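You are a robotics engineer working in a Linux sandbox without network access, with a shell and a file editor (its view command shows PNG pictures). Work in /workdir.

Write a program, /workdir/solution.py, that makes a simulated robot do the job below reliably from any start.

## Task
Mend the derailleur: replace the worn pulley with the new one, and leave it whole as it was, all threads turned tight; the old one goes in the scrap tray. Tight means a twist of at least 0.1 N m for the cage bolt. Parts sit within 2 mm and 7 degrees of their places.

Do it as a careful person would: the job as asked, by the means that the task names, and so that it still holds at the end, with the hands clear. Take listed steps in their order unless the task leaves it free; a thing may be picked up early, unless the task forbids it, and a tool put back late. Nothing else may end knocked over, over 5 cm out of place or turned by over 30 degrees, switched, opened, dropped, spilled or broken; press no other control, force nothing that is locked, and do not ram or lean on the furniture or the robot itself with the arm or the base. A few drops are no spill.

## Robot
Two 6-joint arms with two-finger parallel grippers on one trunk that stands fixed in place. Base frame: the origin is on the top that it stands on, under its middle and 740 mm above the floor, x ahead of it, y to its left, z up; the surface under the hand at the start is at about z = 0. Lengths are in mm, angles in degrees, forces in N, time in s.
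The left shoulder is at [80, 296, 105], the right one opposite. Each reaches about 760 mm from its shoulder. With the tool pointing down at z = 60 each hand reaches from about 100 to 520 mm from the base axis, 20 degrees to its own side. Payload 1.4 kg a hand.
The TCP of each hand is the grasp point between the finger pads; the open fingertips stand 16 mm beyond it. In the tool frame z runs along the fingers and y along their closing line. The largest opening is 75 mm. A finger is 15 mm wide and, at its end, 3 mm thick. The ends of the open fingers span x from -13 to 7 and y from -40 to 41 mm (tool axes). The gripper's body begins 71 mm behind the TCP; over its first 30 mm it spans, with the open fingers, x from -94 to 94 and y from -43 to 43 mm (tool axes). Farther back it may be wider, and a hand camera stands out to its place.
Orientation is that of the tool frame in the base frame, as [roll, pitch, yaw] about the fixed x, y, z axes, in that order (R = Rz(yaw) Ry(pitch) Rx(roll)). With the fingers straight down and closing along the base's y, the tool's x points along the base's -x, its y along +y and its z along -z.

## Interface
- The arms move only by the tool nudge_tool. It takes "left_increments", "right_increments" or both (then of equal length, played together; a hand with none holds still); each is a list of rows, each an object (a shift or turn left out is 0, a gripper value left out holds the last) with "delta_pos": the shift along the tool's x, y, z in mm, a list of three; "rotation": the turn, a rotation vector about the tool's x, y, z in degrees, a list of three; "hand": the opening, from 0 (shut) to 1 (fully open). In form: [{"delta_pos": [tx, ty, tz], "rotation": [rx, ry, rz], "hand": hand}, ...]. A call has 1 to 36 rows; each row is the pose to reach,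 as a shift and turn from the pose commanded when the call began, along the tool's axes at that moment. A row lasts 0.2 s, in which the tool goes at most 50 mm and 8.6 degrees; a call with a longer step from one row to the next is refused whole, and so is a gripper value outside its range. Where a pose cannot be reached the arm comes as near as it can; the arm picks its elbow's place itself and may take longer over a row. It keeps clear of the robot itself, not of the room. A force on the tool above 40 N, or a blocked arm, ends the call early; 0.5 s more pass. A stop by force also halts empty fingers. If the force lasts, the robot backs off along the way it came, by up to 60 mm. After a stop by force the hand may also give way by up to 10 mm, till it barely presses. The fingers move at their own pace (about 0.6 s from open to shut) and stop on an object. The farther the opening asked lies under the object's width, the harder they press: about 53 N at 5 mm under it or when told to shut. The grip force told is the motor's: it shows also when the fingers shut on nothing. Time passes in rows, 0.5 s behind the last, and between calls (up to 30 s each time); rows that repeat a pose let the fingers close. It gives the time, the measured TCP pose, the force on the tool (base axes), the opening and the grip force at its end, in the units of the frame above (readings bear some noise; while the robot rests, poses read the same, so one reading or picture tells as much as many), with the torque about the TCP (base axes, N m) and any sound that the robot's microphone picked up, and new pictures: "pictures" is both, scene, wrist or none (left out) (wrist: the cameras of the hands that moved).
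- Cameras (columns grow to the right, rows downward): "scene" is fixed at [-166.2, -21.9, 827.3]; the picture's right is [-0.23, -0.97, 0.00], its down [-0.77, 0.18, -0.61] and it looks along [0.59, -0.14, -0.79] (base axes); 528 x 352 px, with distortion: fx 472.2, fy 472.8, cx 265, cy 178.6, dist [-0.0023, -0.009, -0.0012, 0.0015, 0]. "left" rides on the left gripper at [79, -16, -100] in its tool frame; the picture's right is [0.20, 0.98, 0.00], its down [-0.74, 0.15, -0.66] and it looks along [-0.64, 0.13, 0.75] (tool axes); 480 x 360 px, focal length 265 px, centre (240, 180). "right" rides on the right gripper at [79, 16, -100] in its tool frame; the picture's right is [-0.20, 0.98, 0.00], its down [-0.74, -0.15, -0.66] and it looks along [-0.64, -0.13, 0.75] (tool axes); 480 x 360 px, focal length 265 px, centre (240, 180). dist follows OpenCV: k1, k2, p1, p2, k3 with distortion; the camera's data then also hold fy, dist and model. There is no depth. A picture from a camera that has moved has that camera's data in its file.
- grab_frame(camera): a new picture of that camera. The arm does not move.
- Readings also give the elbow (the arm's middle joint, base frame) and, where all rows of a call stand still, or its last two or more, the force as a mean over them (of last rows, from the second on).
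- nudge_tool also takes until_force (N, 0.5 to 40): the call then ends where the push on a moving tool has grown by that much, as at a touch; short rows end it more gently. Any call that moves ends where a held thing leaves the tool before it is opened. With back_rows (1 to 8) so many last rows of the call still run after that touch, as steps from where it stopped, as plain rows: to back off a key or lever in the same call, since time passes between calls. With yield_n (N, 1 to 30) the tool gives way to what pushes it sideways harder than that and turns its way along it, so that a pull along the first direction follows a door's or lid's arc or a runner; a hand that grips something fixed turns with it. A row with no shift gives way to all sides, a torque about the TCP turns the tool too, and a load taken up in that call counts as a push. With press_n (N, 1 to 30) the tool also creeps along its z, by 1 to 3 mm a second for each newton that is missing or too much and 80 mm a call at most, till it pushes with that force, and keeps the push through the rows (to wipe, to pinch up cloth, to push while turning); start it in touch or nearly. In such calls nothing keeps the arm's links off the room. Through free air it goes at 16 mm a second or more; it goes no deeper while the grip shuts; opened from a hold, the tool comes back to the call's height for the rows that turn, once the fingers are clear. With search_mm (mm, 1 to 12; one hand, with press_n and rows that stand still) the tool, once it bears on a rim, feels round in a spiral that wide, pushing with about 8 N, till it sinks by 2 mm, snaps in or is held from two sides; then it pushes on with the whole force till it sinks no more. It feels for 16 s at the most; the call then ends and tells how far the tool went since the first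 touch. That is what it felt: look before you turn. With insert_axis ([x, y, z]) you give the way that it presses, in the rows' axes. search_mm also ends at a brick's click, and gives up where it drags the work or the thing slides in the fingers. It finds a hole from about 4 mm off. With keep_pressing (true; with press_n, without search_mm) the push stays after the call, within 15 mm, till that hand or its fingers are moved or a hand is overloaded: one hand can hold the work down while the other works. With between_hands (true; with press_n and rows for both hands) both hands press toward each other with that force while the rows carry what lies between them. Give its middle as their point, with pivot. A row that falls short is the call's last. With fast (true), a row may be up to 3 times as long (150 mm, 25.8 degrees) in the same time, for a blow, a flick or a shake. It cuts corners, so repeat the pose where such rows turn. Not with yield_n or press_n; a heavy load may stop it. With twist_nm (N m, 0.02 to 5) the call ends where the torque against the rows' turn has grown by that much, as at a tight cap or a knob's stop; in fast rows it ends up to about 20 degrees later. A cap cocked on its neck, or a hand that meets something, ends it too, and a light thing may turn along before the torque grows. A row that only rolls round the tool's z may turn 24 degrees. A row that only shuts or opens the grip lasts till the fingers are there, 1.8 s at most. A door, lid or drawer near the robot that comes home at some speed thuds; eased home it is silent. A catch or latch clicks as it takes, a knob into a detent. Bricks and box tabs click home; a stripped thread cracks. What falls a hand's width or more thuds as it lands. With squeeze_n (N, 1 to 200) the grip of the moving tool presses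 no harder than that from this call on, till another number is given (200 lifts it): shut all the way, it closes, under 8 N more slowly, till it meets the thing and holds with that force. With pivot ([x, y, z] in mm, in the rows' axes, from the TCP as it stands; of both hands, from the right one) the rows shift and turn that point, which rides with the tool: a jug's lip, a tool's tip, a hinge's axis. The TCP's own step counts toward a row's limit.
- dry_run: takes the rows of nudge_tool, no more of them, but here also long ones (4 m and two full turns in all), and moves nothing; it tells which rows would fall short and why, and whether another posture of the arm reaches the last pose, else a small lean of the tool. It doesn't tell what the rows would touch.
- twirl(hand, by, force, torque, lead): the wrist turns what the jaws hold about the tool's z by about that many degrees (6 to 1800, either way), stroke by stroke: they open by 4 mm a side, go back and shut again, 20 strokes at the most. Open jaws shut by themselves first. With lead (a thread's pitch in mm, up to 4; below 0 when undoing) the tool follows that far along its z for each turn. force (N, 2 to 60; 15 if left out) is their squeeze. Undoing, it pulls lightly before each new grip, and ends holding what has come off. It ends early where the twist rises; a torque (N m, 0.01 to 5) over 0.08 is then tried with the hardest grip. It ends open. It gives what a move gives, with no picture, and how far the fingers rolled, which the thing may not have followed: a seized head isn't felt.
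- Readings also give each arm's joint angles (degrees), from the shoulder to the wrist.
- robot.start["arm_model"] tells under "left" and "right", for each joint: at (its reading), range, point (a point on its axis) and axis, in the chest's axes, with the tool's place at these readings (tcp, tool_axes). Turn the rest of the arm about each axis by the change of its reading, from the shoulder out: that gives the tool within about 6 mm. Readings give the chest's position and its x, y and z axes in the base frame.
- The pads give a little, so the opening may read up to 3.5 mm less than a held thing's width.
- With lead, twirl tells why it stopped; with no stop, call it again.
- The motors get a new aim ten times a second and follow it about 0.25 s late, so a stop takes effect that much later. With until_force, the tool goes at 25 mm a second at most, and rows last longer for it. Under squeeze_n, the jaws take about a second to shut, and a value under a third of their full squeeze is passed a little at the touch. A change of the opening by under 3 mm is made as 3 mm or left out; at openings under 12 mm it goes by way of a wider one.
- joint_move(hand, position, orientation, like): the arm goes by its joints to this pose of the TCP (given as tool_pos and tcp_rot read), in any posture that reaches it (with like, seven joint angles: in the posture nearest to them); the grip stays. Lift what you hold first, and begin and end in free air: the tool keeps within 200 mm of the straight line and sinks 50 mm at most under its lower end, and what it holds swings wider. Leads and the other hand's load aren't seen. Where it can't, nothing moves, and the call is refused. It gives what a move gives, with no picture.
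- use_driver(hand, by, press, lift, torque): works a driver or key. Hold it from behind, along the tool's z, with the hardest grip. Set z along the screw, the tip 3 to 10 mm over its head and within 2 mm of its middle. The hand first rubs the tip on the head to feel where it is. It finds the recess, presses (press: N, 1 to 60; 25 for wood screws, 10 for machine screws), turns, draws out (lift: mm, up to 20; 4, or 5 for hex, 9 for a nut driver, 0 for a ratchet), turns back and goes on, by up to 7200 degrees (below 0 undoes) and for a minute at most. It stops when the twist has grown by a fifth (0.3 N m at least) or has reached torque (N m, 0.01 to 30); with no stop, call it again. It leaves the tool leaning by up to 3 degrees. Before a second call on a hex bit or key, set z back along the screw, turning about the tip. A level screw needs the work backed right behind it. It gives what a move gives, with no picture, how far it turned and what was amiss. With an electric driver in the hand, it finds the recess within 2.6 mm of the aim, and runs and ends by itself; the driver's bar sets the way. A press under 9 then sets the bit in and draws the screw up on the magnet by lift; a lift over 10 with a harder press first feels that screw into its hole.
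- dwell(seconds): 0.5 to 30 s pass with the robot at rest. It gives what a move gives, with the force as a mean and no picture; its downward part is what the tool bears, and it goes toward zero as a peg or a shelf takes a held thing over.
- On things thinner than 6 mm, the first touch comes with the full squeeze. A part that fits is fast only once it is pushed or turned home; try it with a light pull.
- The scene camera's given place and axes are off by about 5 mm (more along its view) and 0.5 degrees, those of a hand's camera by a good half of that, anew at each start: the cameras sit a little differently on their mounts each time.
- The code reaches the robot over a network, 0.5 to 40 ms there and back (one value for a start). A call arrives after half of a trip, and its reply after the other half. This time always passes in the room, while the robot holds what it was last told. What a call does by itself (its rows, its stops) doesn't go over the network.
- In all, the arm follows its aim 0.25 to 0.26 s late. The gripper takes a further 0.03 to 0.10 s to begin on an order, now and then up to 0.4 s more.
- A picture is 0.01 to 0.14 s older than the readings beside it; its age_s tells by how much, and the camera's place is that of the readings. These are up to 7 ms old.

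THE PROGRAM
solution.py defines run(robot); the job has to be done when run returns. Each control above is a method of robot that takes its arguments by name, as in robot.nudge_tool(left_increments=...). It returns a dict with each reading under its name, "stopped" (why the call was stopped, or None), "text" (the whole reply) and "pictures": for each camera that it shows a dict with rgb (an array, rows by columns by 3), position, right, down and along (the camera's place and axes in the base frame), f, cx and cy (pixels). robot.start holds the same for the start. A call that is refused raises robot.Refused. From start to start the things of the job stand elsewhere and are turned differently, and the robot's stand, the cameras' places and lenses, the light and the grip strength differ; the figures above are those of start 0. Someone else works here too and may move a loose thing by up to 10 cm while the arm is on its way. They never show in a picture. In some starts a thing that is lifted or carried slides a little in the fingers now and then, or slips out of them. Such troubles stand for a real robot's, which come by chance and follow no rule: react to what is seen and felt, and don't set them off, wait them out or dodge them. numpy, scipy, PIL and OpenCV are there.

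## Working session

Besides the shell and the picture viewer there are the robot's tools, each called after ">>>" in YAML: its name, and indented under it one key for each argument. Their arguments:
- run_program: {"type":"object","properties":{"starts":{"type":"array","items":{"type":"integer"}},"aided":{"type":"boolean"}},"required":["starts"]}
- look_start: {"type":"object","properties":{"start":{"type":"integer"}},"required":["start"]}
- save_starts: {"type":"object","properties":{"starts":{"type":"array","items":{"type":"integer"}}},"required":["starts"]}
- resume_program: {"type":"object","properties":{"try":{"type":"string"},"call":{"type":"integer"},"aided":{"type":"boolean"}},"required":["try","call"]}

Start 0 reads:
time_s: 0.0
left_tool_pos: [387.8, 221.1, 123.6]
left_tcp_rot: [179.9, -1.3, -179.9]
left_contact_force: [-0.6, -0.2, -0.2]
left_wrist_torque: [-0.01, 0.02, 0.01]
left_width: 74.9
left_finger_force: 0.0
left_joint angles: [12.0, 25.6, 0.0, 73.7, 82.0, 89.9, 12.0]
left_elbow: [191.1, 271.9, 343.2]
right_tool_pos: [397.9, -297.2, 121.4]
right_tcp_rot: [179.8, -1.5, 179.8]
right_contact_force: [1.4, -0.3, 0.5]
right_wrist_torque: [0.02, -0.03, 0.02]
right_width: 74.9
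right_finger_force: 0.0
right_joint angles: [0.3, 26.3, 0.0, 73.3, 82.0, 89.8, 0.5]
right_elbow: [197.0, -299.0, 341.9]
chest position: [0.0, -0.1, 105.0]
chest axes: [[1.0, 0.0, 0.0], [0.0, 1.0, 0.0], [0.0, 0.0, 1.0]]
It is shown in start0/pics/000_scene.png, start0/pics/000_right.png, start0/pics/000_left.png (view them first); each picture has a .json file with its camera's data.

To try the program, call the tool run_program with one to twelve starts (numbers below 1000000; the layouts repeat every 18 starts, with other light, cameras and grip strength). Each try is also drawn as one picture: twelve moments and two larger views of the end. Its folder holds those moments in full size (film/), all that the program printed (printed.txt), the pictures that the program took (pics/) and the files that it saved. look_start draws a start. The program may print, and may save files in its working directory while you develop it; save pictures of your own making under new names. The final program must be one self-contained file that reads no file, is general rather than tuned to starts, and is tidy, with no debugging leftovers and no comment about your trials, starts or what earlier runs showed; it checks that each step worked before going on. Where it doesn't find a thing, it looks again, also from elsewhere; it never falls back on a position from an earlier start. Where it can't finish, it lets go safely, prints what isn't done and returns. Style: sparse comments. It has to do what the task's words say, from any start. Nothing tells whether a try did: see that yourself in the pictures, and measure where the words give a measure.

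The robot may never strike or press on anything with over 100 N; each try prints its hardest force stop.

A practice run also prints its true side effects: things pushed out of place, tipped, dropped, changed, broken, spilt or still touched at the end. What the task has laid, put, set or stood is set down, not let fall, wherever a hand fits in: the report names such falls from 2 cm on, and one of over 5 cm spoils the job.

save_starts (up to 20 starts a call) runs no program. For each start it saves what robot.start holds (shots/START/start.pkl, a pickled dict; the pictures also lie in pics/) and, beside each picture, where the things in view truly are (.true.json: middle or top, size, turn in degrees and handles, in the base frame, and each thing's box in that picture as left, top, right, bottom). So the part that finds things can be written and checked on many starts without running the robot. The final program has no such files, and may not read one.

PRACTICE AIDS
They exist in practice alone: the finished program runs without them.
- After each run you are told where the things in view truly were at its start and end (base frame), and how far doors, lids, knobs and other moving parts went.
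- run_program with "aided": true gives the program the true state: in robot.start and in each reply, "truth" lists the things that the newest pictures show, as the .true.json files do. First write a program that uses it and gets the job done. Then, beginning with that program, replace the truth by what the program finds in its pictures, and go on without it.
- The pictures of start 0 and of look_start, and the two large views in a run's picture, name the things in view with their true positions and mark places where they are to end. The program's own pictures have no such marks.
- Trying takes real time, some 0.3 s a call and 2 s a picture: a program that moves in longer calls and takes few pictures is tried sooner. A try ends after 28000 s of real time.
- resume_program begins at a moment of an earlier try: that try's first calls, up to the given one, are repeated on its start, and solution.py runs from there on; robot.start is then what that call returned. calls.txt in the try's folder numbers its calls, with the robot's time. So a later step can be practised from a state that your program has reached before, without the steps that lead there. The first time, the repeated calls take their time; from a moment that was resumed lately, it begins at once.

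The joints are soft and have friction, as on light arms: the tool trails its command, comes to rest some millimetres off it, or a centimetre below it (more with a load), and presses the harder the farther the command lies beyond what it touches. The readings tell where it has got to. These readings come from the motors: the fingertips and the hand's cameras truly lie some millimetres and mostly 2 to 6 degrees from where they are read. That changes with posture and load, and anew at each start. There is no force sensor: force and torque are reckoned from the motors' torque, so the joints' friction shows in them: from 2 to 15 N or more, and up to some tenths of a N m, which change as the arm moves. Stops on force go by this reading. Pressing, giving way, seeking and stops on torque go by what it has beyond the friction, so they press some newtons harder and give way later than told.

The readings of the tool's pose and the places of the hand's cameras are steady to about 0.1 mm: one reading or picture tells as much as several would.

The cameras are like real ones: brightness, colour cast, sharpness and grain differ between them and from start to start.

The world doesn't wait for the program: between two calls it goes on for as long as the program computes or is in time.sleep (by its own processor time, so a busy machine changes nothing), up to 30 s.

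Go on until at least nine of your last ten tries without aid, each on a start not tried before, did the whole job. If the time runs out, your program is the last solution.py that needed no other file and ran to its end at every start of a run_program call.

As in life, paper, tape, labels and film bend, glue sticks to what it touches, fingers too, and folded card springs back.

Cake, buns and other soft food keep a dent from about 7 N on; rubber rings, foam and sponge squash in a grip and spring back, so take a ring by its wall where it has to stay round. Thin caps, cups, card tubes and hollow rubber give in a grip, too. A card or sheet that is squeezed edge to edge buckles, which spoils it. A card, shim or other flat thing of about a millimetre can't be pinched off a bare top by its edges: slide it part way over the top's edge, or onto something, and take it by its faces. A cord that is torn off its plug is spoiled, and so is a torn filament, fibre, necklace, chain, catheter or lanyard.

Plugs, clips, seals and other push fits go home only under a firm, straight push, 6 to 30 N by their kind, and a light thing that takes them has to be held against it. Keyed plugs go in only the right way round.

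```bash
cd /workdir; ls -laR . | head -50; cat start0/pics/*.json; nproc; free -g; python3 -c "import cv2,scipy,numpy;print(cv2.__version__,scipy.__version__,numpy.__version__)"; pip list 2>/dev/null
```

```text
.:
total 16
drwxr-xr-x  4 agent agent 4096 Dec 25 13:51 .
drwxr-xr-x 22 root  root  4096 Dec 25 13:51 ..
drwxr-xr-x  2 agent agent 4096 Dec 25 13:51 pics
drwxr-xr-x  3 agent agent 4096 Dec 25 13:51 start0

./pics:
total 8
drwxr-xr-x 2 agent agent 4096 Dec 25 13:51 .
drwxr-xr-x 4 agent agent 4096 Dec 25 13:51 ..

./start0:
total 12
drwxr-xr-x 3 agent agent 4096 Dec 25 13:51 .
drwxr-xr-x 4 agent agent 4096 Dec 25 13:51 ..
drwxr-xr-x 2 agent agent 4096 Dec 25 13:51 pics

./start0/pics:
total 784
drwxr-xr-x 2 agent agent   4096 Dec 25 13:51 .
drwxr-xr-x 3 agent agent   4096 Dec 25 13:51 ..
-rw-r--r-- 1 agent agent    195 Jan  1  1970 000_left.json
-rw-r--r-- 1 agent agent 210335 Jan  1  1970 000_left.png
-rw-r--r-- 1 agent agent    198 Jan  1  1970 000_right.json
-rw-r--r-- 1 agent agent 268096 Jan  1  1970 000_right.png
-rw-r--r-- 1 agent agent    276 Jan  1  1970 000_scene.json
-rw-r--r-- 1 agent agent 295593 Jan  1  1970 000_scene.png
{"position": [311.7, 203.6, 226.0], "right": [-0.2048, 0.9788, 0.0059], "down": [0.7524, 0.1535, 0.6406], "along": [0.6261, 0.1357, -0.7679], "f": 265.2, "cx": 240.0, "cy": 180.0, "age_s": 0.044}{"position": [321.8, -282.4, 224.0], "right": [0.2045, 0.9788, -0.0034], "down": [0.7549, -0.1554, 0.6371], "along": [0.6231, -0.1327, -0.7708], "f": 265.2, "cx": 240.0, "cy": 180.0, "age_s": 0.031}{"position": [-166.2, -21.9, 827.3], "right": [-0.2336, -0.9723, 0.0], "down": [-0.7696, 0.1849, -0.6111], "along": [0.5942, -0.1428, -0.7915], "f": 472.2, "cx": 265.0, "cy": 178.6, "fy": 472.8, "dist": [-0.0023, -0.009, -0.0012, 0.0015, 0], "model":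 "radial", "age_s": 0.035}2
               total        used        free      shared  buff/cache   available
Mem:               3           0           3           0           0           3
Swap:              0           0           0
4.12.0 1.16.1 2.3.5
```

View /workdir/start0/pics/000_scene.png

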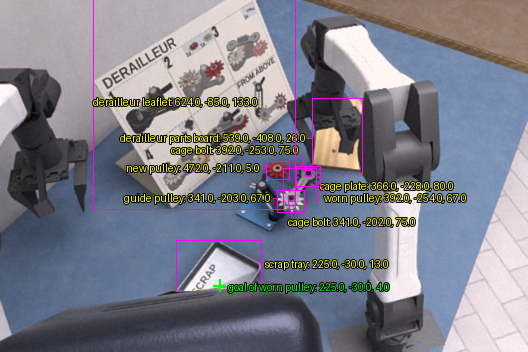

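View /workdir/start0/pics/000_right.png

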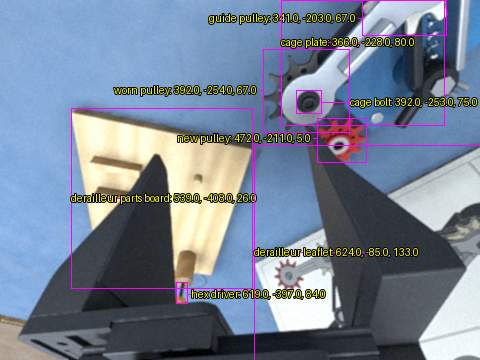

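View /workdir/start0/pics/000_left.png

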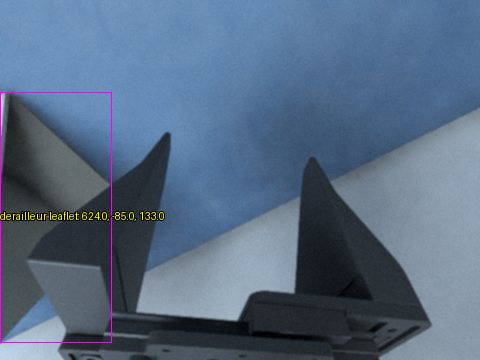

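>>> save_starts:
  starts: [0,1,2,3,4,5,6,7,8,9,10,11,12,13,14,15,16,17]

```text
shots/0: start.pkl, pics/000_scene.true.json, pics/000_right.true.json, pics/000_left.true.json
shots/1: start.pkl, pics/000_scene.true.json, pics/000_right.true.json, pics/000_left.true.json
shots/2: start.pkl, pics/000_scene.true.json, pics/000_right.true.json, pics/000_left.true.json
shots/3: start.pkl, pics/000_scene.true.json, pics/000_right.true.json, pics/000_left.true.json
shots/4: start.pkl, pics/000_scene.true.json, pics/000_right.true.json, pics/000_left.true.json
shots/5: start.pkl, pics/000_scene.true.json, pics/000_right.true.json, pics/000_left.true.json
shots/6: start.pkl, pics/000_scene.true.json, pics/000_right.true.json, pics/000_left.true.json
shots/7: start.pkl, pics/000_scene.true.json, pics/000_right.true.json, pics/000_left.true.json
shots/8: start.pkl, pics/000_scene.true.json, pics/000_right.true.json, pics/000_left.true.json
shots/9: start.pkl, pics/000_scene.true.json, pics/000_right.true.json, pics/000_left.true.json
shots/10: start.pkl, pics/000_scene.true.json, pics/000_right.true.json, pics/000_left.true.json
shots/11: start.pkl, pics/000_scene.true.json, pics/000_right.true.json, pics/000_left.true.json
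shots/12: start.pkl, pics/000_scene.true.json, pics/000_right.true.json, pics/000_left.true.json
shots/13: start.pkl, pics/000_scene.true.json, pics/000_right.true.json, pics/000_left.true.json
shots/14: start.pkl, pics/000_scene.true.json, pics/000_right.true.json, pics/000_left.true.json
shots/15: start.pkl, pics/000_scene.true.json, pics/000_right.true.json, pics/000_left.true.json
shots/16: start.pkl, pics/000_scene.true.json, pics/000_right.true.json, pics/000_left.true.json
shots/17: start.pkl, pics/000_scene.true.json, pics/000_right.true.json, pics/000_left.true.json
```

>>> look_start:
  start: 1

```text
time_s: 0.0
left_tool_pos: [304.9, 297.4, 134.7]
left_tcp_rot: [-179.8, -1.2, -180.0]
left_contact_force: [0.1, -0.2, 0.9]
left_wrist_torque: [0.03, 0.02, -0.01]
left_width: 74.9
left_finger_force: 0.0
left_joint angles: [0.4, 4.7, 0.0, 97.7, 78.7, 89.8, 0.4]
left_elbow: [102.0, 299.9, 368.1]
right_tool_pos: [397.8, -296.8, 121.1]
right_tcp_rot: [179.9, -1.6, 179.9]
right_contact_force: [0.7, 0.4, -0.8]
right_wrist_torque: [-0.01, -0.02, -0.05]
right_width: 74.9
right_finger_force: 0.1
right_joint angles: [0.4, 26.3, 0.0, 73.3, 82.0, 89.9, 0.5]
right_elbow: [196.9, -299.0, 342.1]
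chest position: [0.0, 0.1, 105.1]
chest axes: [[1.0, 0.0, 0.0], [0.0, 1.0, 0.0], [0.0, 0.0, 1.0]]
pictures: runs/002_start1/pics/000_scene.png, runs/002_start1/pics/000_right.png, runs/002_start1/pics/000_left.png
```

```bash
cd /workdir; cat shots/0/pics/*.true.json; echo; ls shots/0 shots/0/pics; python3 -c "
import pickle
d=pickle.load(open('shots/0/start.pkl','rb'))
for k,v in d.items():
    if k=='pictures':
        for c,p in v.items(): print(c,{a:(b if a!='rgb' else b.shape) for a,b in p.items()})
    else: print(k,':',v)
"
```

```text
{"time_s": 0.0, "things": [{"name": "guide pulley", "centre": [341.0, -203.0, 67.0], "size": [49.0, 50.0, 11.0], "yaw": -45.0, "tilt": 0, "foot_top_z": [62.0, 73.0]}, {"name": "new pulley", "centre": [472.0, -211.0, 5.0], "size": [49.0, 50.0, 11.0], "yaw": -21.0, "tilt": 0, "foot_top_z": [0.0, 11.0]}, {"name": "cage plate", "centre": [366.0, -228.0, 80.0], "size": [103.0, 31.0, 14.0], "yaw": -45.0, "tilt": 0, "foot_top_z": [73.0, 87.0]}, {"name": "cage bolt", "centre": [341.0, -202.0, 75.0], "size": [14.0, 14.0, 13.0], "yaw": -45.0, "tilt": 0, "foot_top_z": [68.0, 81.0]}, {"name": "cage bolt", "centre": [392.0, -253.0, 75.0], "size": [14.0, 14.0, 13.0], "yaw": -45.0, "tilt": 0, "foot_top_z": [68.0, 81.0]}, {"name": "worn pulley", "centre": [392.0, -254.0, 67.0], "size": [49.0, 50.0, 11.0], "yaw": -45.0, "tilt": 0, "foot_top_z": [62.0, 73.0]}, {"name": "scrap tray", "top": [225.0, -30.0, 4.0], "size": [144.0, 104.0], "yaw": -45.0}, {"name": "derailleur parts board", "centre": [539.0, -408.0, 26.0], "size": [230.0, 160.0, 52.0], "yaw": -22.0, "tilt": 0, "foot_top_z": [0.0, 52.0]}, {"name": "hex driver", "centre": [619.0, -397.0, 84.0], "size": [27.0, 23.0, 143.0], "yaw": -22.0, "tilt": 0, "foot_top_z": [12.0, 155.0]}, {"name": "derailleur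 leaflet", "centre": [624.0, -85.0, 133.0], "size": [420.0, 193.0, 265.0], "yaw": -55.0, "tilt": 0, "foot_top_z": [0.0, 265.0], "box": [0, 92, 111, 342]}, {"name": "scrap tray", "centre": [225.0, -30.0, 13.0], "size": [150.0, 110.0, 25.0], "yaw": -45.0, "tilt": 0, "foot_top_z": [0.0, 25.0]}]}{"time_s": 0.0, "things": [{"name": "guide pulley", "centre": [341.0, -203.0, 67.0], "size": [49.0, 50.0, 11.0], "yaw": -45.0, "tilt": 0, "foot_top_z": [62.0, 73.0], "box": [362, 0, 446, 35]}, {"name": "new pulley", "centre": [472.0, -211.0, 5.0], "size": [49.0, 50.0, 11.0], "yaw": -21.0, "tilt": 0, "foot_top_z": [0.0, 11.0], "box": [317, 118, 366, 162]}, {"name": "cage plate", "centre": [366.0, -228.0, 80.0], "size": [103.0, 31.0, 14.0], "yaw": -45.0, "tilt": 0, "foot_top_z": [73.0, 87.0], "box": [281, 0, 444, 125]}, {"name": "cage bolt", "centre": [341.0, -202.0, 75.0], "size": [14.0, 14.0, 13.0], "yaw": -45.0, "tilt": 0, "foot_top_z": [68.0, 81.0]}, {"name": "cage bolt", "centre": [392.0, -253.0, 75.0], "size": [14.0, 14.0, 13.0], "yaw": -45.0, "tilt": 0, "foot_top_z": [68.0, 81.0], "box": [296, 90, 321, 113]}, {"name": "worn pulley", "centre": [392.0, -254.0, 67.0], "size": [49.0, 50.0, 11.0], "yaw": -45.0, "tilt": 0, "foot_top_z": [62.0, 73.0], "box": [263, 49, 349, 132]}, {"name": "scrap tray", "top": [225.0, -30.0, 4.0], "size": [144.0, 104.0], "yaw": -45.0}, {"name": "derailleur parts board", "centre": [539.0, -408.0, 26.0], "size": [230.0, 160.0, 52.0], "yaw": -22.0, "tilt": 0, "foot_top_z": [0.0, 52.0], "box": [71, 108, 252, 288]}, {"name": "hex driver", "centre": [619.0, -397.0, 84.0], "size": [27.0, 23.0, 143.0], "yaw": -22.0, "tilt": 0, "foot_top_z": [12.0, 155.0], "box": [176, 282, 187, 303]}, {"name": "derailleur leaflet", "centre": [624.0, -85.0, 133.0], "size": [420.0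, 193.0, 265.0], "yaw": -55.0, "tilt": 0, "foot_top_z": [0.0, 265.0], "box": [254, 145, 480, 360]}, {"name": "scrap tray", "centre": [225.0, -30.0, 13.0], "size": [150.0, 110.0, 25.0], "yaw": -45.0, "tilt": 0, "foot_top_z": [0.0, 25.0]}]}{"time_s": 0.0, "things": [{"name": "guide pulley", "centre": [341.0, -203.0, 67.0], "size": [49.0, 50.0, 11.0], "yaw": -45.0, "tilt": 0, "foot_top_z": [62.0, 73.0], "box": [277, 190, 304, 212]}, {"name": "new pulley", "centre": [472.0, -211.0, 5.0], "size": [49.0, 50.0, 11.0], "yaw": -21.0, "tilt": 0, "foot_top_z": [0.0, 11.0], "box": [266, 161, 289, 179]}, {"name": "cage plate", "centre": [366.0, -228.0, 80.0], "size": [103.0, 31.0, 14.0], "yaw": -45.0, "tilt": 0, "foot_top_z": [73.0, 87.0], "box": [283, 168, 316, 205]}, {"name": "cage bolt", "centre": [341.0, -202.0, 75.0], "size": [14.0, 14.0, 13.0], "yaw": -45.0, "tilt": 0, "foot_top_z": [68.0, 81.0], "box": [288, 195, 294, 201]}, {"name": "cage bolt", "centre": [392.0, -253.0, 75.0], "size": [14.0, 14.0, 13.0], "yaw": -45.0, "tilt": 0, "foot_top_z": [68.0, 81.0], "box": [305, 170, 311, 176]}, {"name": "worn pulley", "centre": [392.0, -254.0, 67.0], "size": [49.0, 50.0, 11.0], "yaw": -45.0, "tilt": 0, "foot_top_z": [62.0, 73.0], "box": [296, 166, 320, 186]}, {"name": "scrap tray", "top": [225.0, -30.0, 4.0], "size": [144.0, 104.0], "yaw": -45.0}, {"name": "derailleur parts board", "centre": [539.0, -408.0, 26.0], "size": [230.0, 160.0, 52.0], "yaw": -22.0, "tilt": 0, "foot_top_z": [0.0, 52.0], "box": [312, 98, 362, 173]}, {"name": "hex driver", "centre": [619.0, -397.0, 84.0], "size": [27.0, 23.0, 143.0], "yaw": -22.0, "tilt": 0, "foot_top_z": [12.0, 155.0]}, {"name": "derailleur leaflet", "centre": [624.0, -85.0, 133.0], "size": [420.0, 193.0, 265.0], "yaw": -55.0, "tilt": 0, "foot_top_z":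 [0.0, 265.0], "box": [93, -1, 295, 209]}, {"name": "scrap tray", "centre": [225.0, -30.0, 13.0], "size": [150.0, 110.0, 25.0], "yaw": -45.0, "tilt": 0, "foot_top_z": [0.0, 25.0], "box": [176, 240, 261, 291]}]}
shots/0:
pics
start.pkl

shots/0/pics:
000_left.json
000_left.png
000_left.true.json
000_right.json
000_right.png
000_right.true.json
000_scene.json
000_scene.png
000_scene.true.json
stopped : None
text : time_s: 0.0
left_tool_pos: [387.8, 221.1, 123.6]
left_tcp_rot: [179.9, -1.3, -179.9]
left_contact_force: [-0.6, -0.2, -0.2]
left_wrist_torque: [-0.01, 0.02, 0.01]
left_width: 74.9
left_finger_force: 0.0
left_joint angles: [12.0, 25.6, 0.0, 73.7, 82.0, 89.9, 12.0]
left_elbow: [191.1, 271.9, 343.2]
right_tool_pos: [397.9, -297.2, 121.4]
right_tcp_rot: [179.8, -1.5, 179.8]
right_contact_force: [1.4, -0.3, 0.5]
right_wrist_torque: [0.02, -0.03, 0.02]
right_width: 74.9
right_finger_force: 0.0
right_joint angles: [0.3, 26.3, 0.0, 73.3, 82.0, 89.8, 0.5]
right_elbow: [197.0, -299.0, 341.9]
chest position: [0.0, -0.1, 105.0]
chest axes: [[1.0, 0.0, 0.0], [0.0, 1.0, 0.0], [0.0, 0.0, 1.0]]
time_s : 0.0
left_tool_pos : [387.8, 221.1, 123.6]
left_tcp_rot : [179.9, -1.3, -179.9]
left_contact_force : [-0.6, -0.2, -0.2]
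left_wrist_torque : [-0.01, 0.02, 0.01]
left_width : 74.9
left_finger_force : 0.0
left_joint angles : [12.0, 25.6, 0.0, 73.7, 82.0, 89.9, 12.0]
left_elbow : [191.1, 271.9, 343.2]
right_tool_pos : [397.9, -297.2, 121.4]
right_tcp_rot : [179.8, -1.5, 179.8]
right_contact_force : [1.4, -0.3, 0.5]
right_wrist_torque : [0.02, -0.03, 0.02]
right_width : 74.9
right_finger_force : 0.0
right_joint angles : [0.3, 26.3, 0.0, 73.3, 82.0, 89.8, 0.5]
right_elbow : [197.0, -299.0, 341.9]
chest position : [0.0, -0.1, 105.0]
chest axes : [[1.0, 0.0, 0.0], [0.0, 1.0, 0.0], [0.0, 0.0, 1.0]]
scene {'position': array([-166.2,  -21.9,  827.3]), 'right': array([-0.2336, -0.9723,  0.    ]), 'down': array([-0.7696,  0.1849, -0.6111]), 'along': array([ 0.5942, -0.1428, -0.7915]), 'f': 472.2, 'cx': 265.0, 'cy': 178.6, 'fy': 472.8, 'dist': array([-0.0023, -0.009 , -0.0012,  0.0015,  0.    ]), 'model': 'radial', 'age_s': 0.035, 'rgb': (352, 528, 3)}
right {'position': array([ 321.8, -282.4,  224. ]), 'right': array([ 0.2045,  0.9788, -0.0034]), 'down': array([ 0.7549, -0.1554,  0.6371]), 'along': array([ 0.6231, -0.1327, -0.7708]), 'f': 265.2, 'cx': 240.0, 'cy': 180.0, 'age_s': 0.031, 'rgb': (360, 480, 3)}
left {'position': array([311.7, 203.6, 226. ]), 'right': array([-0.2048,  0.9788,  0.0059]), 'down': array([0.7524, 0.1535, 0.6406]), 'along': array([ 0.6261,  0.1357, -0.7679]), 'f': 265.2, 'cx': 240.0, 'cy': 180.0, 'age_s': 0.044, 'rgb': (360, 480, 3)}
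arm_model : {'left': {'at': [11.95, 25.6, 0.0, 73.67, 82.04, 89.86, 12.01], 'range': [[-148.0, 173.0], [-88.0, 118.0], [0.0, 0.0], [2.0, 175.0], [-88.0, 88.0], [2.0, 178.0], [-118.0, 118.0]], 'point': [[60.0, 300.0, -40.9], [79.6, 295.8, 0.0], [79.6, 295.8, 0.0], [191.2, 272.2, 238.1], [437.2, 220.1, 257.9], [474.2, 212.3, 183.0], [434.7, 220.6, 148.6]], 'axis': [[0.0, 0.0, -1.0], [0.2071, 0.9783, 0.0], [0.0, 0.0, 0.0], [0.2071, 0.9783, 0.0], [0.2071, 0.9783, 0.0], [0.9781, -0.207, -0.0229], [0.0229, -0.0024, 0.9997]], 'slides': [False, False, False, False, False, False, False], 'tcp': [387.7, 220.9, 18.6], 'tool_axes': [[-0.9997, -0.0011, 0.0229], [-0.0011, 1.0, 0.0025], [-0.0229, 0.0024, -0.9997]]}, 'right': {'at': [0.33, 26.27, 0.0, 73.26, 82.02, 89.84, 0.49], 'range': [[-148.0, 173.0], [-88.0, 118.0], [0.0, 0.0], [2.0, 175.0], [-88.0, 88.0], [2.0, 178.0], [-118.0, 118.0]], 'point': [[60.0, -300.0, -40.9], [80.0, -299.9, 0.0], [80.0, -299.9, 0.0], [196.8, -299.2, 236.8], [448.4, -297.7, 255.4], [485.9, -297.5, 180.4], [445.4, -297.7, 146.2]], 'axis': [[0.0, 0.0, 1.0], [-0.0058, 1.0, 0.0], [0.0, 0.0, 0.0], [-0.0058, 1.0, 0.0], [-0.0058, 1.0, 0.0], [-0.9996, -0.0058, 0.0269], [-0.0269, 0.0027, -0.9996]], 'slides': [False, False, False, False, False, False, False], 'tcp': [397.9, -297.2, 16.4], 'tool_axes': [[-0.9996, 0.0027, 0.027], [0.0028, 1.0, 0.0026], [-0.0269, 0.0027, -0.9996]]}}
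```

```bash
cd /workdir; mkdir -p tmp; python3 -c "
import pickle,numpy as np
from PIL import Image
for g in range(2):
    ims=[pickle.load(open(f'shots/{i}/start.pkl','rb'))['pictures']['scene']['rgb'] for i in range(g*9,g*9+9)]
    print([i.shape for i in ims])
    H=max(i.shape[0] for i in ims);W=max(i.shape[1] for i in ims)
    M=np.zeros((3*H,3*W,3),np.uint8)
    for k,im in enumerate(ims): M[k//3*H:k//3*H+im.shape[0],k%3*W:k%3*W+im.shape[1]]=im
    Image.fromarray(M).save(f'tmp/scenes{g}.png')
"
```

```text
[(352, 528, 3), (352, 528, 3), (352, 528, 3), (352, 528, 3), (352, 528, 3), (352, 528, 3), (352, 528, 3), (352, 528, 3), (352, 528, 3)]
[(352, 528, 3), (352, 528, 3), (352, 528, 3), (352, 528, 3), (352, 528, 3), (352, 528, 3), (352, 528, 3), (352, 528, 3), (352, 528, 3)]
```

View /workdir/tmp/scenes0.png

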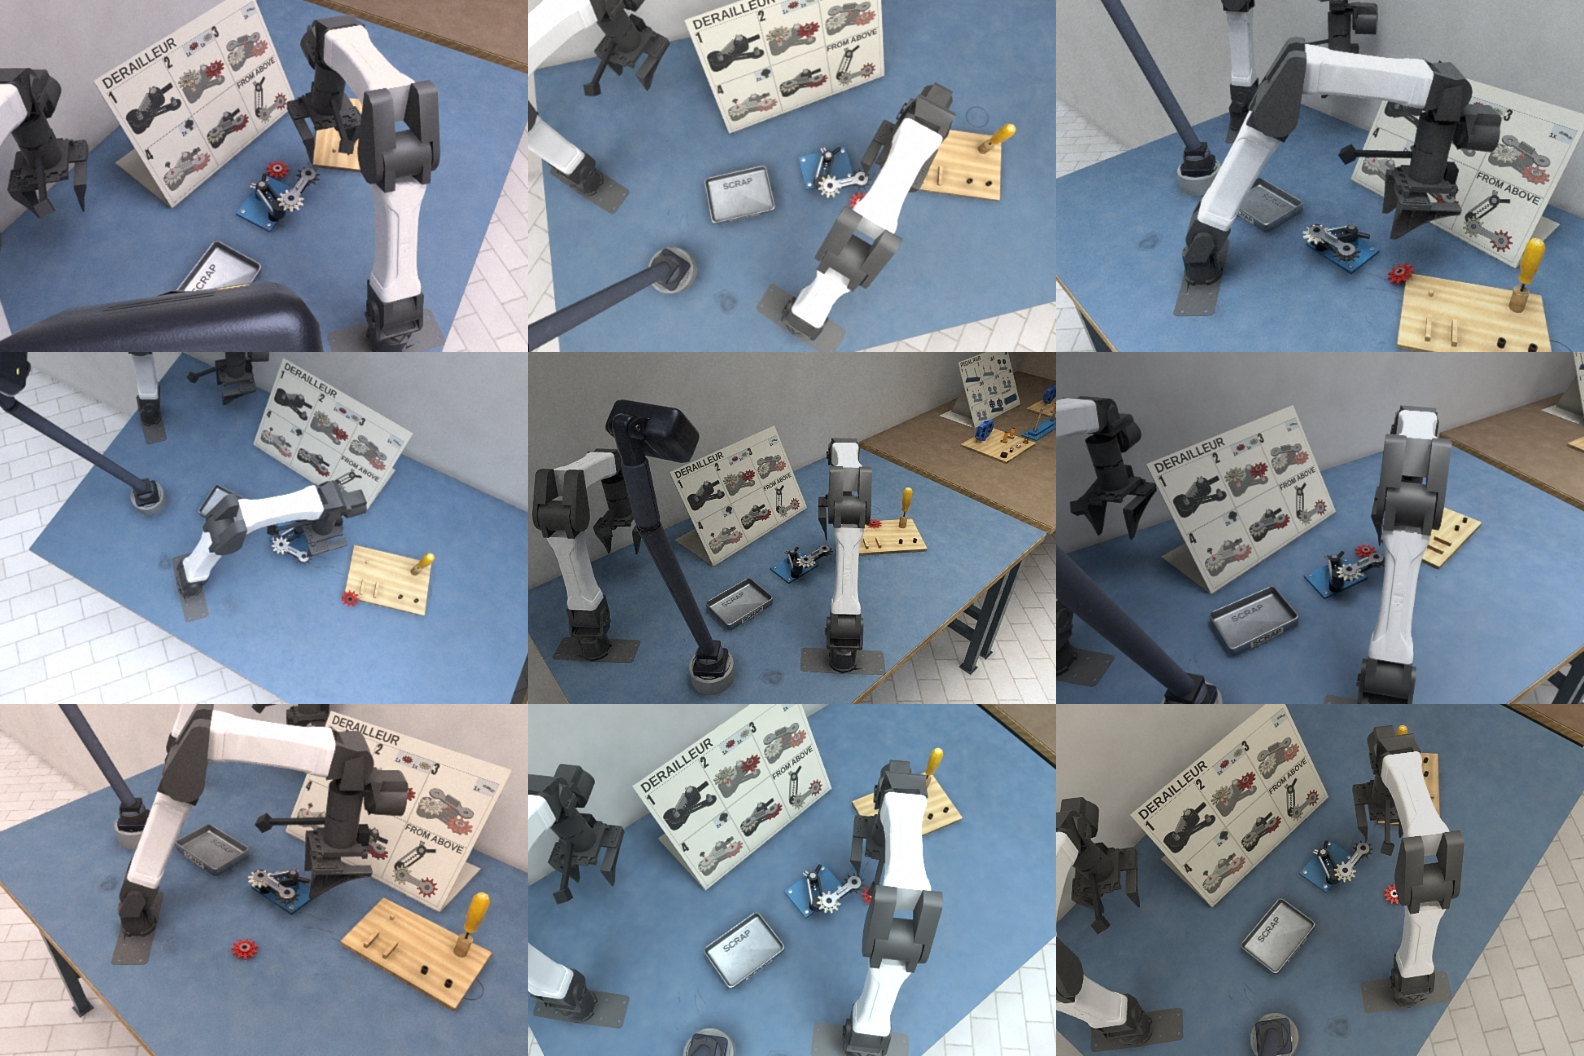

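View /workdir/tmp/scenes1.png

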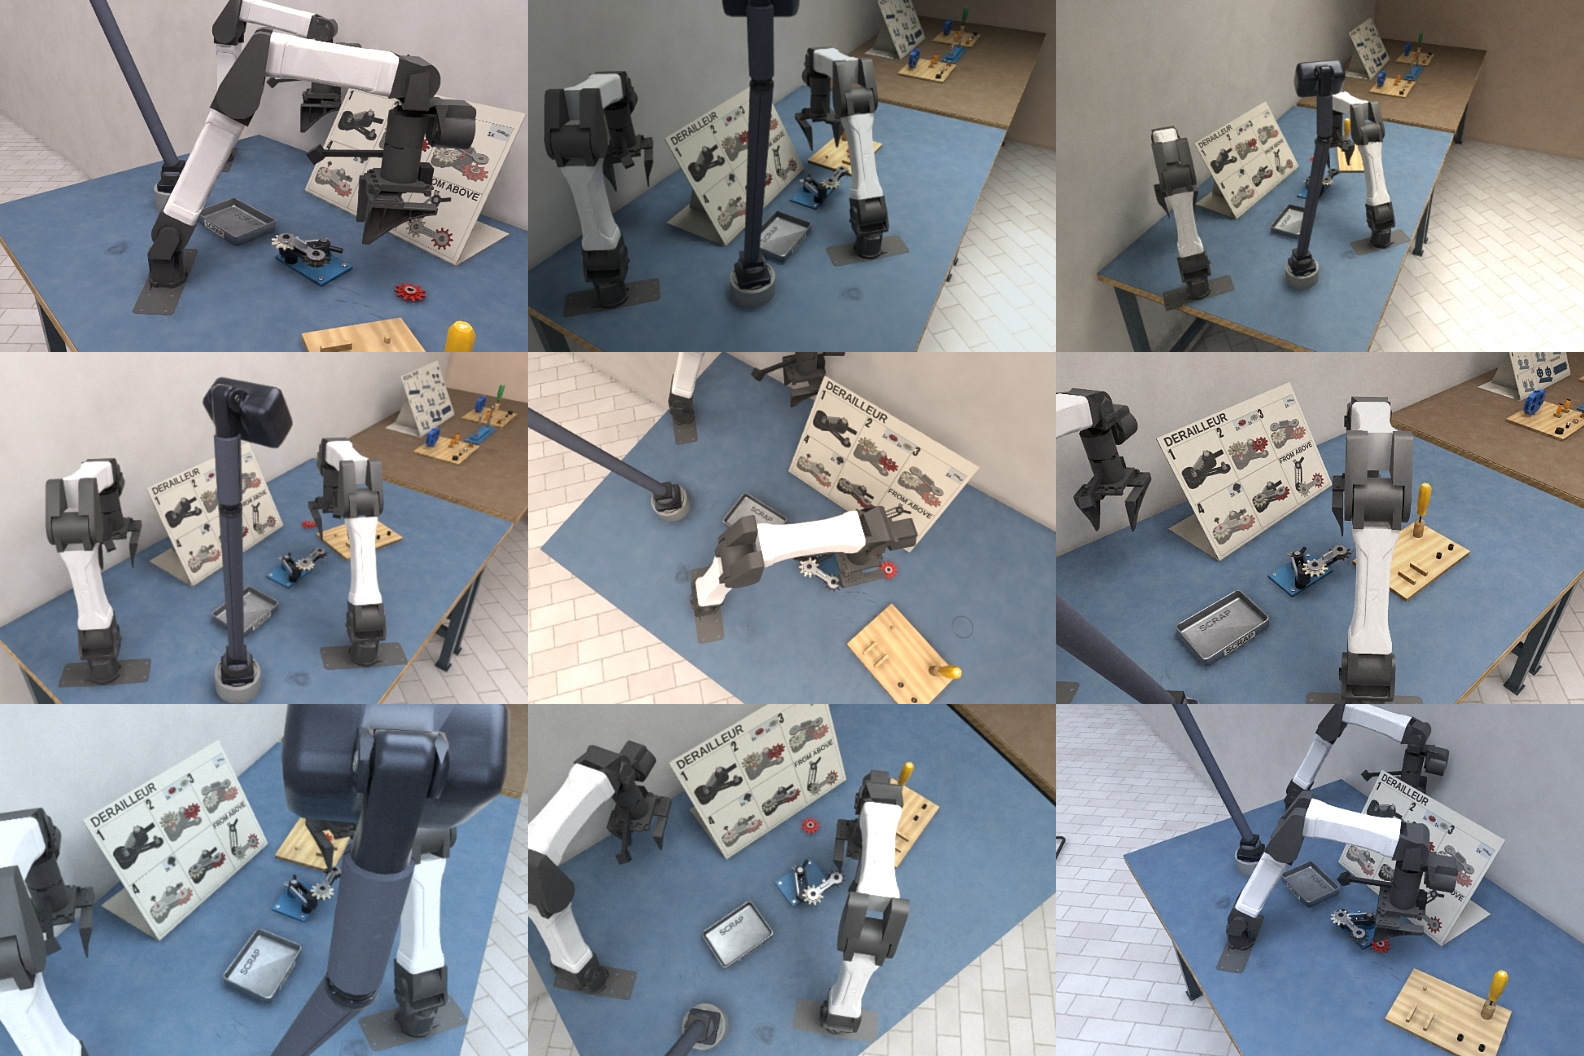

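```bash
cd /workdir; python3 -c "
import json,pickle
for i in range(18):
    t=json.load(open(f'shots/{i}/pics/000_scene.true.json'))['things']
    d=pickle.load(open(f'shots/{i}/start.pkl','rb'))
    print(i,'L',d['left_tool_pos'],'R',d['right_tool_pos'], 'cam',d['pictures']['scene']['position'], d['pictures']['scene']['f'])
    print('   ',' | '.join(f\"{x['name'].replace('derailleur ','')} {[int(v) for v in x['centre']]} {int(x['yaw'])}\" for x in t if 'centre' in x and 'bolt' not in x['name']))
"
```

```text
0 L [387.8, 221.1, 123.6] R [397.9, -297.2, 121.4] cam [-166.2  -21.9  827.3] 472.2
    guide pulley [341, -203, 67] -45 | new pulley [472, -211, 5] -21 | cage plate [366, -228, 80] -45 | worn pulley [392, -254, 67] -45 | parts board [539, -408, 26] -22 | hex driver [619, -397, 84] -22 | leaflet [624, -85, 133] -55 | scrap tray [225, -30, 13] -45
1 L [304.9, 297.4, 134.7] R [397.8, -296.8, 121.1] cam [ 105.3 -251.4 1021.7] 435.1
    guide pulley [341, -203, 67] -45 | new pulley [360, -281, 5] -11 | cage plate [366, -228, 80] -45 | worn pulley [392, -254, 67] -45 | parts board [564, -419, 26] -66 | hex driver [629, -467, 84] -66 | scrap tray [225, -30, 13] -45 | leaflet [567, 33, 133] -36
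2 L [296.3, 243.3, 144.5] R [398.6, -296.3, 118.8] cam [ 258.  -941.8  622.8] 473.2
    guide pulley [270, -273, 67] -45 | new pulley [421, -321, 13] 100 | cage plate [296, -298, 80] -45 | worn pulley [321, -324, 67] -45 | parts board [523, -426, 26] -15 | hex driver [601, -406, 84] -15 | leaflet [568, -86, 133] -48 | scrap tray [154, -100, 13] -45
3 L [299.2, 242.8, 119.4] R [397.6, -297.5, 121.6] cam [ 173.7 -692.8 1341.1] 473.2
    guide pulley [341, -273, 67] -45 | new pulley [492, -462, 16] -62 | cage plate [366, -298, 80] -45 | worn pulley [392, -324, 67] -45 | parts board [618, -437, 26] -30 | scrap tray [225, -100, 13] -45 | hex driver [698, -438, 84] -30 | leaflet [566, -1, 133] -52
4 L [306.1, 297.2, 121.6] R [398.3, -297.1, 120.4] cam [-671.4 -224.4  929.3] 473.2
    guide pulley [341, -203, 67] -45 | new pulley [604, -416, 17] -34 | cage plate [366, -228, 80] -45 | worn pulley [392, -254, 67] -45 | parts board [550, -446, 26] -81 | hex driver [600, -509, 84] -81 | scrap tray [225, -30, 13] -45 | leaflet [602, 13, 133] -39
5 L [306.1, 296.9, 126.1] R [398.1, -297.2, 121.3] cam [-362.1 -281.5  695.2] 454.1
    guide pulley [341, -203, 67] -45 | new pulley [493, -222, 5] 134 | cage plate [366, -228, 80] -45 | worn pulley [392, -254, 67] -45 | parts board [604, -381, 26] -29 | leaflet [512, 65, 133] -30 | scrap tray [225, -30, 13] -45
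6 L [386.9, 220.2, 141.9] R [397.8, -297.3, 120.9] cam [ 309.7 -953.7  685.9] 473.2
    guide pulley [306, -238, 67] -45 | new pulley [274, -368, 5] -166 | cage plate [331, -263, 80] -45 | worn pulley [357, -289, 67] -45 | parts board [596, -371, 26] -41 | hex driver [675, -387, 84] -41 | leaflet [585, -59, 133] -44 | scrap tray [190, -65, 13] -45
7 L [305.7, 297.2, 126.4] R [397.2, -296.9, 121.4] cam [ -17.  -180.5  995.8] 452.6
    guide pulley [341, -203, 67] -45 | new pulley [395, -304, 5] -155 | cage plate [366, -228, 80] -45 | worn pulley [392, -254, 67] -45 | parts board [637, -373, 26] -58 | hex driver [708, -412, 84] -58 | scrap tray [225, -30, 13] -45 | leaflet [580, 29, 133] -39
8 L [305.8, 297.4, 126.0] R [397.1, -297.1, 123.6] cam [ -53.1  -88.9 1012.7] 448.4
    guide pulley [341, -203, 67] -45 | new pulley [291, -319, 5] -126 | cage plate [366, -228, 80] -45 | worn pulley [392, -254, 67] -45 | parts board [585, -416, 26] -12 | hex driver [662, -392, 84] -12 | scrap tray [225, -30, 13] -45 | leaflet [528, 23, 133] -50
9 L [298.0, 243.3, 131.1] R [398.3, -297.2, 120.0] cam [ 292.2 -996.1  492.7] 473.2
    guide pulley [270, -273, 67] -45 | new pulley [482, -320, 5] -40 | cage plate [296, -298, 80] -45 | worn pulley [321, -324, 67] -45 | parts board [409, -526, 26] -73 | hex driver [468, -581, 84] -73 | leaflet [514, -10, 133] -49 | scrap tray [154, -100, 13] -45
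10 L [297.8, 243.1, 138.8] R [397.8, -297.1, 118.4] cam [-747.3  118.6  790.3] 473.2
    guide pulley [270, -273, 67] -45 | new pulley [503, -437, 17] -10 | cage plate [296, -298, 80] -45 | worn pulley [321, -324, 67] -45 | parts board [516, -416, 26] -47 | leaflet [377, -40, 133] -44 | scrap tray [154, -100, 13] -45
11 L [306.0, 297.0, 124.4] R [397.9, -297.0, 121.0] cam [-994.4  358.1 1012.1] 473.2
    guide pulley [377, -238, 67] -45 | new pulley [647, -302, 5] -53 | cage plate [402, -263, 80] -45 | worn pulley [427, -289, 67] -45 | parts board [592, -471, 26] -21 | scrap tray [260, -65, 13] -45 | hex driver [672, -459, 84] -21 | leaflet [564, 9, 133] -51
12 L [305.2, 297.2, 130.2] R [398.3, -296.9, 122.0] cam [-701.6    3.8  858.2] 473.2
    guide pulley [341, -203, 67] -45 | new pulley [647, -268, 5] -127 | cage plate [366, -228, 80] -45 | worn pulley [392, -254, 67] -45 | parts board [556, -418, 26] -65 | scrap tray [225, -30, 13] -45 | leaflet [567, 35, 133] -44
13 L [387.3, 220.8, 130.9] R [397.5, -297.2, 121.2] cam [ 258.2 -490.6  992.5] 375.6
    guide pulley [341, -273, 67] -45 | new pulley [556, -308, 5] 40 | cage plate [366, -298, 80] -45 | worn pulley [392, -324, 67] -45 | scrap tray [225, -100, 13] -45 | leaflet [560, -52, 133] -48 | parts board [523, -535, 26] -61 | hex driver [591, -578, 84] -61
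14 L [387.0, 220.6, 131.6] R [398.9, -296.9, 126.4] cam [-379.5 -241.7  728.4] 473.2
    guide pulley [341, -203, 67] -45 | cage plate [366, -228, 80] -45 | worn pulley [392, -254, 67] -45 | parts board [454, -421, 26] -46 | hex driver [531, -443, 84] -46 | scrap tray [225, -30, 13] -45 | leaflet [649, -27, 133] -37
15 L [305.9, 297.7, 126.7] R [396.1, -296.8, 122.4] cam [-296.1   94.1  778.9] 461.1
    guide pulley [377, -238, 67] -45 | new pulley [618, -342, 17] 154 | cage plate [402, -263, 80] -45 | worn pulley [427, -289, 67] -45 | parts board [629, -331, 26] -41 | scrap tray [260, -65, 13] -45 | leaflet [600, 29, 133] -52
16 L [387.9, 220.7, 123.2] R [398.1, -297.2, 120.0] cam [  60.  -200.4  973.1] 384.4
    guide pulley [341, -203, 67] -45 | new pulley [559, -167, 5] -99 | cage plate [366, -228, 80] -45 | worn pulley [392, -254, 67] -45 | parts board [608, -396, 26] -28 | hex driver [688, -393, 84] -28 | scrap tray [225, -30, 13] -45 | leaflet [641, -33, 133] -44
17 L [387.9, 220.4, 113.4] R [398.2, -297.3, 120.4] cam [  412.4 -1067.2   902.8] 473.2
    guide pulley [306, -238, 67] -45 | new pulley [409, -255, 7] 2 | cage plate [331, -263, 80] -45 | worn pulley [357, -289, 67] -45 | parts board [574, -433, 26] -21 | leaflet [472, -16, 133] -43 | hex driver [653, -420, 84] -21 | scrap tray [190, -65, 13] -45
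```

```bash
cd /workdir; python3 -c "
import pickle,numpy as np
from PIL import Image
def sc(i): return Image.fromarray(pickle.load(open(f'shots/{i}/start.pkl','rb'))['pictures']['scene']['rgb'])
a=sc(1).crop((150,0,370,140)).resize((1100,700),Image.LANCZOS)
b=sc(6).crop((280,0,520,215)).resize((784,700),Image.LANCZOS)
M=Image.new('RGB',(1884,700));M.paste(a,(0,0));M.paste(b,(1100,0));M.save('tmp/leaf.png')
for g in range(2):
    ims=[pickle.load(open(f'shots/{i}/start.pkl','rb'))['pictures']['right']['rgb'] for i in range(g*9,g*9+9)]
    H=max(i.shape[0] for i in ims);W=max(i.shape[1] for i in ims)
    M=np.zeros((3*H,3*W,3),np.uint8)
    for k,im in enumerate(ims): M[k//3*H:k//3*H+im.shape[0],k%3*W:k%3*W+im.shape[1]]=im
    Image.fromarray(M).save(f'tmp/right{g}.png')
for i in range(18):
    d=pickle.load(open(f'shots/{i}/start.pkl','rb'))
    p=d['pictures']['right']; print(i,{k:v for k,v in p.items() if k in('f','cx','cy','dist','fy','position')})
"
python3 -c "
import json
for i in range(18):
    t=json.load(open(f'/workdir/shots/{i}/pics/000_scene.true.json'))['things']
    print(i,[(x['centre'],x['tilt'],x['foot_top_z']) for x in t if x['name']=='new pulley'])
"
```

```text
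0 {'position': array([ 321.8, -282.4,  224. ]), 'f': 265.2, 'cx': 240.0, 'cy': 180.0}
1 {'position': array([ 322.9, -282. ,  223.7]), 'f': 265.2, 'cx': 240.0, 'cy': 180.0}
2 {'position': array([ 323.6, -281.5,  221.5]), 'f': 265.2, 'cx': 240.0, 'cy': 180.0}
3 {'position': array([ 320.7, -281.8,  224.4]), 'f': 265.2, 'cx': 240.0, 'cy': 180.0}
4 {'position': array([ 321.9, -282.8,  223.1]), 'f': 265.2, 'cx': 240.0, 'cy': 180.0}
5 {'position': array([ 322.9, -279.8,  223.9]), 'f': 265.2, 'cx': 240.0, 'cy': 180.0}
6 {'position': array([ 323.3, -282.3,  223.6]), 'f': 265.2, 'cx': 240.0, 'cy': 180.0}
7 {'position': array([ 320.8, -279.8,  224.5]), 'f': 265.2, 'cx': 240.0, 'cy': 180.0}
8 {'position': array([ 321.2, -282.9,  226.1]), 'f': 265.2, 'cx': 240.0, 'cy': 180.0}
9 {'position': array([ 320.9, -280.9,  223. ]), 'f': 265.2, 'cx': 240.0, 'cy': 180.0}
10 {'position': array([ 323.1, -282.2,  221.3]), 'f': 265.2, 'cx': 240.0, 'cy': 180.0}
11 {'position': array([ 320.6, -281.6,  223.7]), 'f': 265.2, 'cx': 240.0, 'cy': 180.0}
12 {'position': array([ 320.3, -280.8,  224. ]), 'f': 265.2, 'cx': 240.0, 'cy': 180.0}
13 {'position': array([ 320.8, -280.3,  223.7]), 'f': 265.2, 'cx': 240.0, 'cy': 180.0}
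14 {'position': array([ 323.8, -280.9,  228.4]), 'f': 265.2, 'cx': 240.0, 'cy': 180.0}
15 {'position': array([ 322.7, -280.6,  225.5]), 'f': 265.2, 'cx': 240.0, 'cy': 180.0}
16 {'position': array([ 323.6, -280.4,  222.8]), 'f': 265.2, 'cx': 240.0, 'cy': 180.0}
17 {'position': array([ 323.6, -280.6,  222.9]), 'f': 265.2, 'cx': 240.0, 'cy': 180.0}
0 [([472.0, -211.0, 5.0], 0, [0.0, 11.0])]
1 [([360.0, -281.0, 5.0], 0, [0.0, 11.0])]
2 [([421.0, -321.0, 13.0], 27, [-7.0, 33.0])]
3 [([492.0, -462.0, 16.0], 37, [-10.0, 41.0])]
4 [([604.0, -416.0, 17.0], 0, [12.0, 23.0])]
5 [([493.0, -222.0, 5.0], 0, [0.0, 11.0])]
6 [([274.0, -368.0, 5.0], 0, [0.0, 11.0])]
7 [([395.0, -304.0, 5.0], 0, [0.0, 11.0])]
8 [([291.0, -319.0, 5.0], 0, [0.0, 11.0])]
9 [([482.0, -320.0, 5.0], 0, [0.0, 11.0])]
10 [([503.0, -437.0, 17.0], 0, [12.0, 23.0])]
11 [([647.0, -302.0, 5.0], 0, [0.0, 11.0])]
12 [([647.0, -268.0, 5.0], 0, [0.0, 11.0])]
13 [([556.0, -308.0, 5.0], 0, [0.0, 11.0])]
14 []
15 [([618.0, -342.0, 17.0], 0, [12.0, 23.0])]
16 [([559.0, -167.0, 5.0], 0, [0.0, 11.0])]
17 [([409.0, -255.0, 7.0], 9, [-4.0, 18.0])]
```

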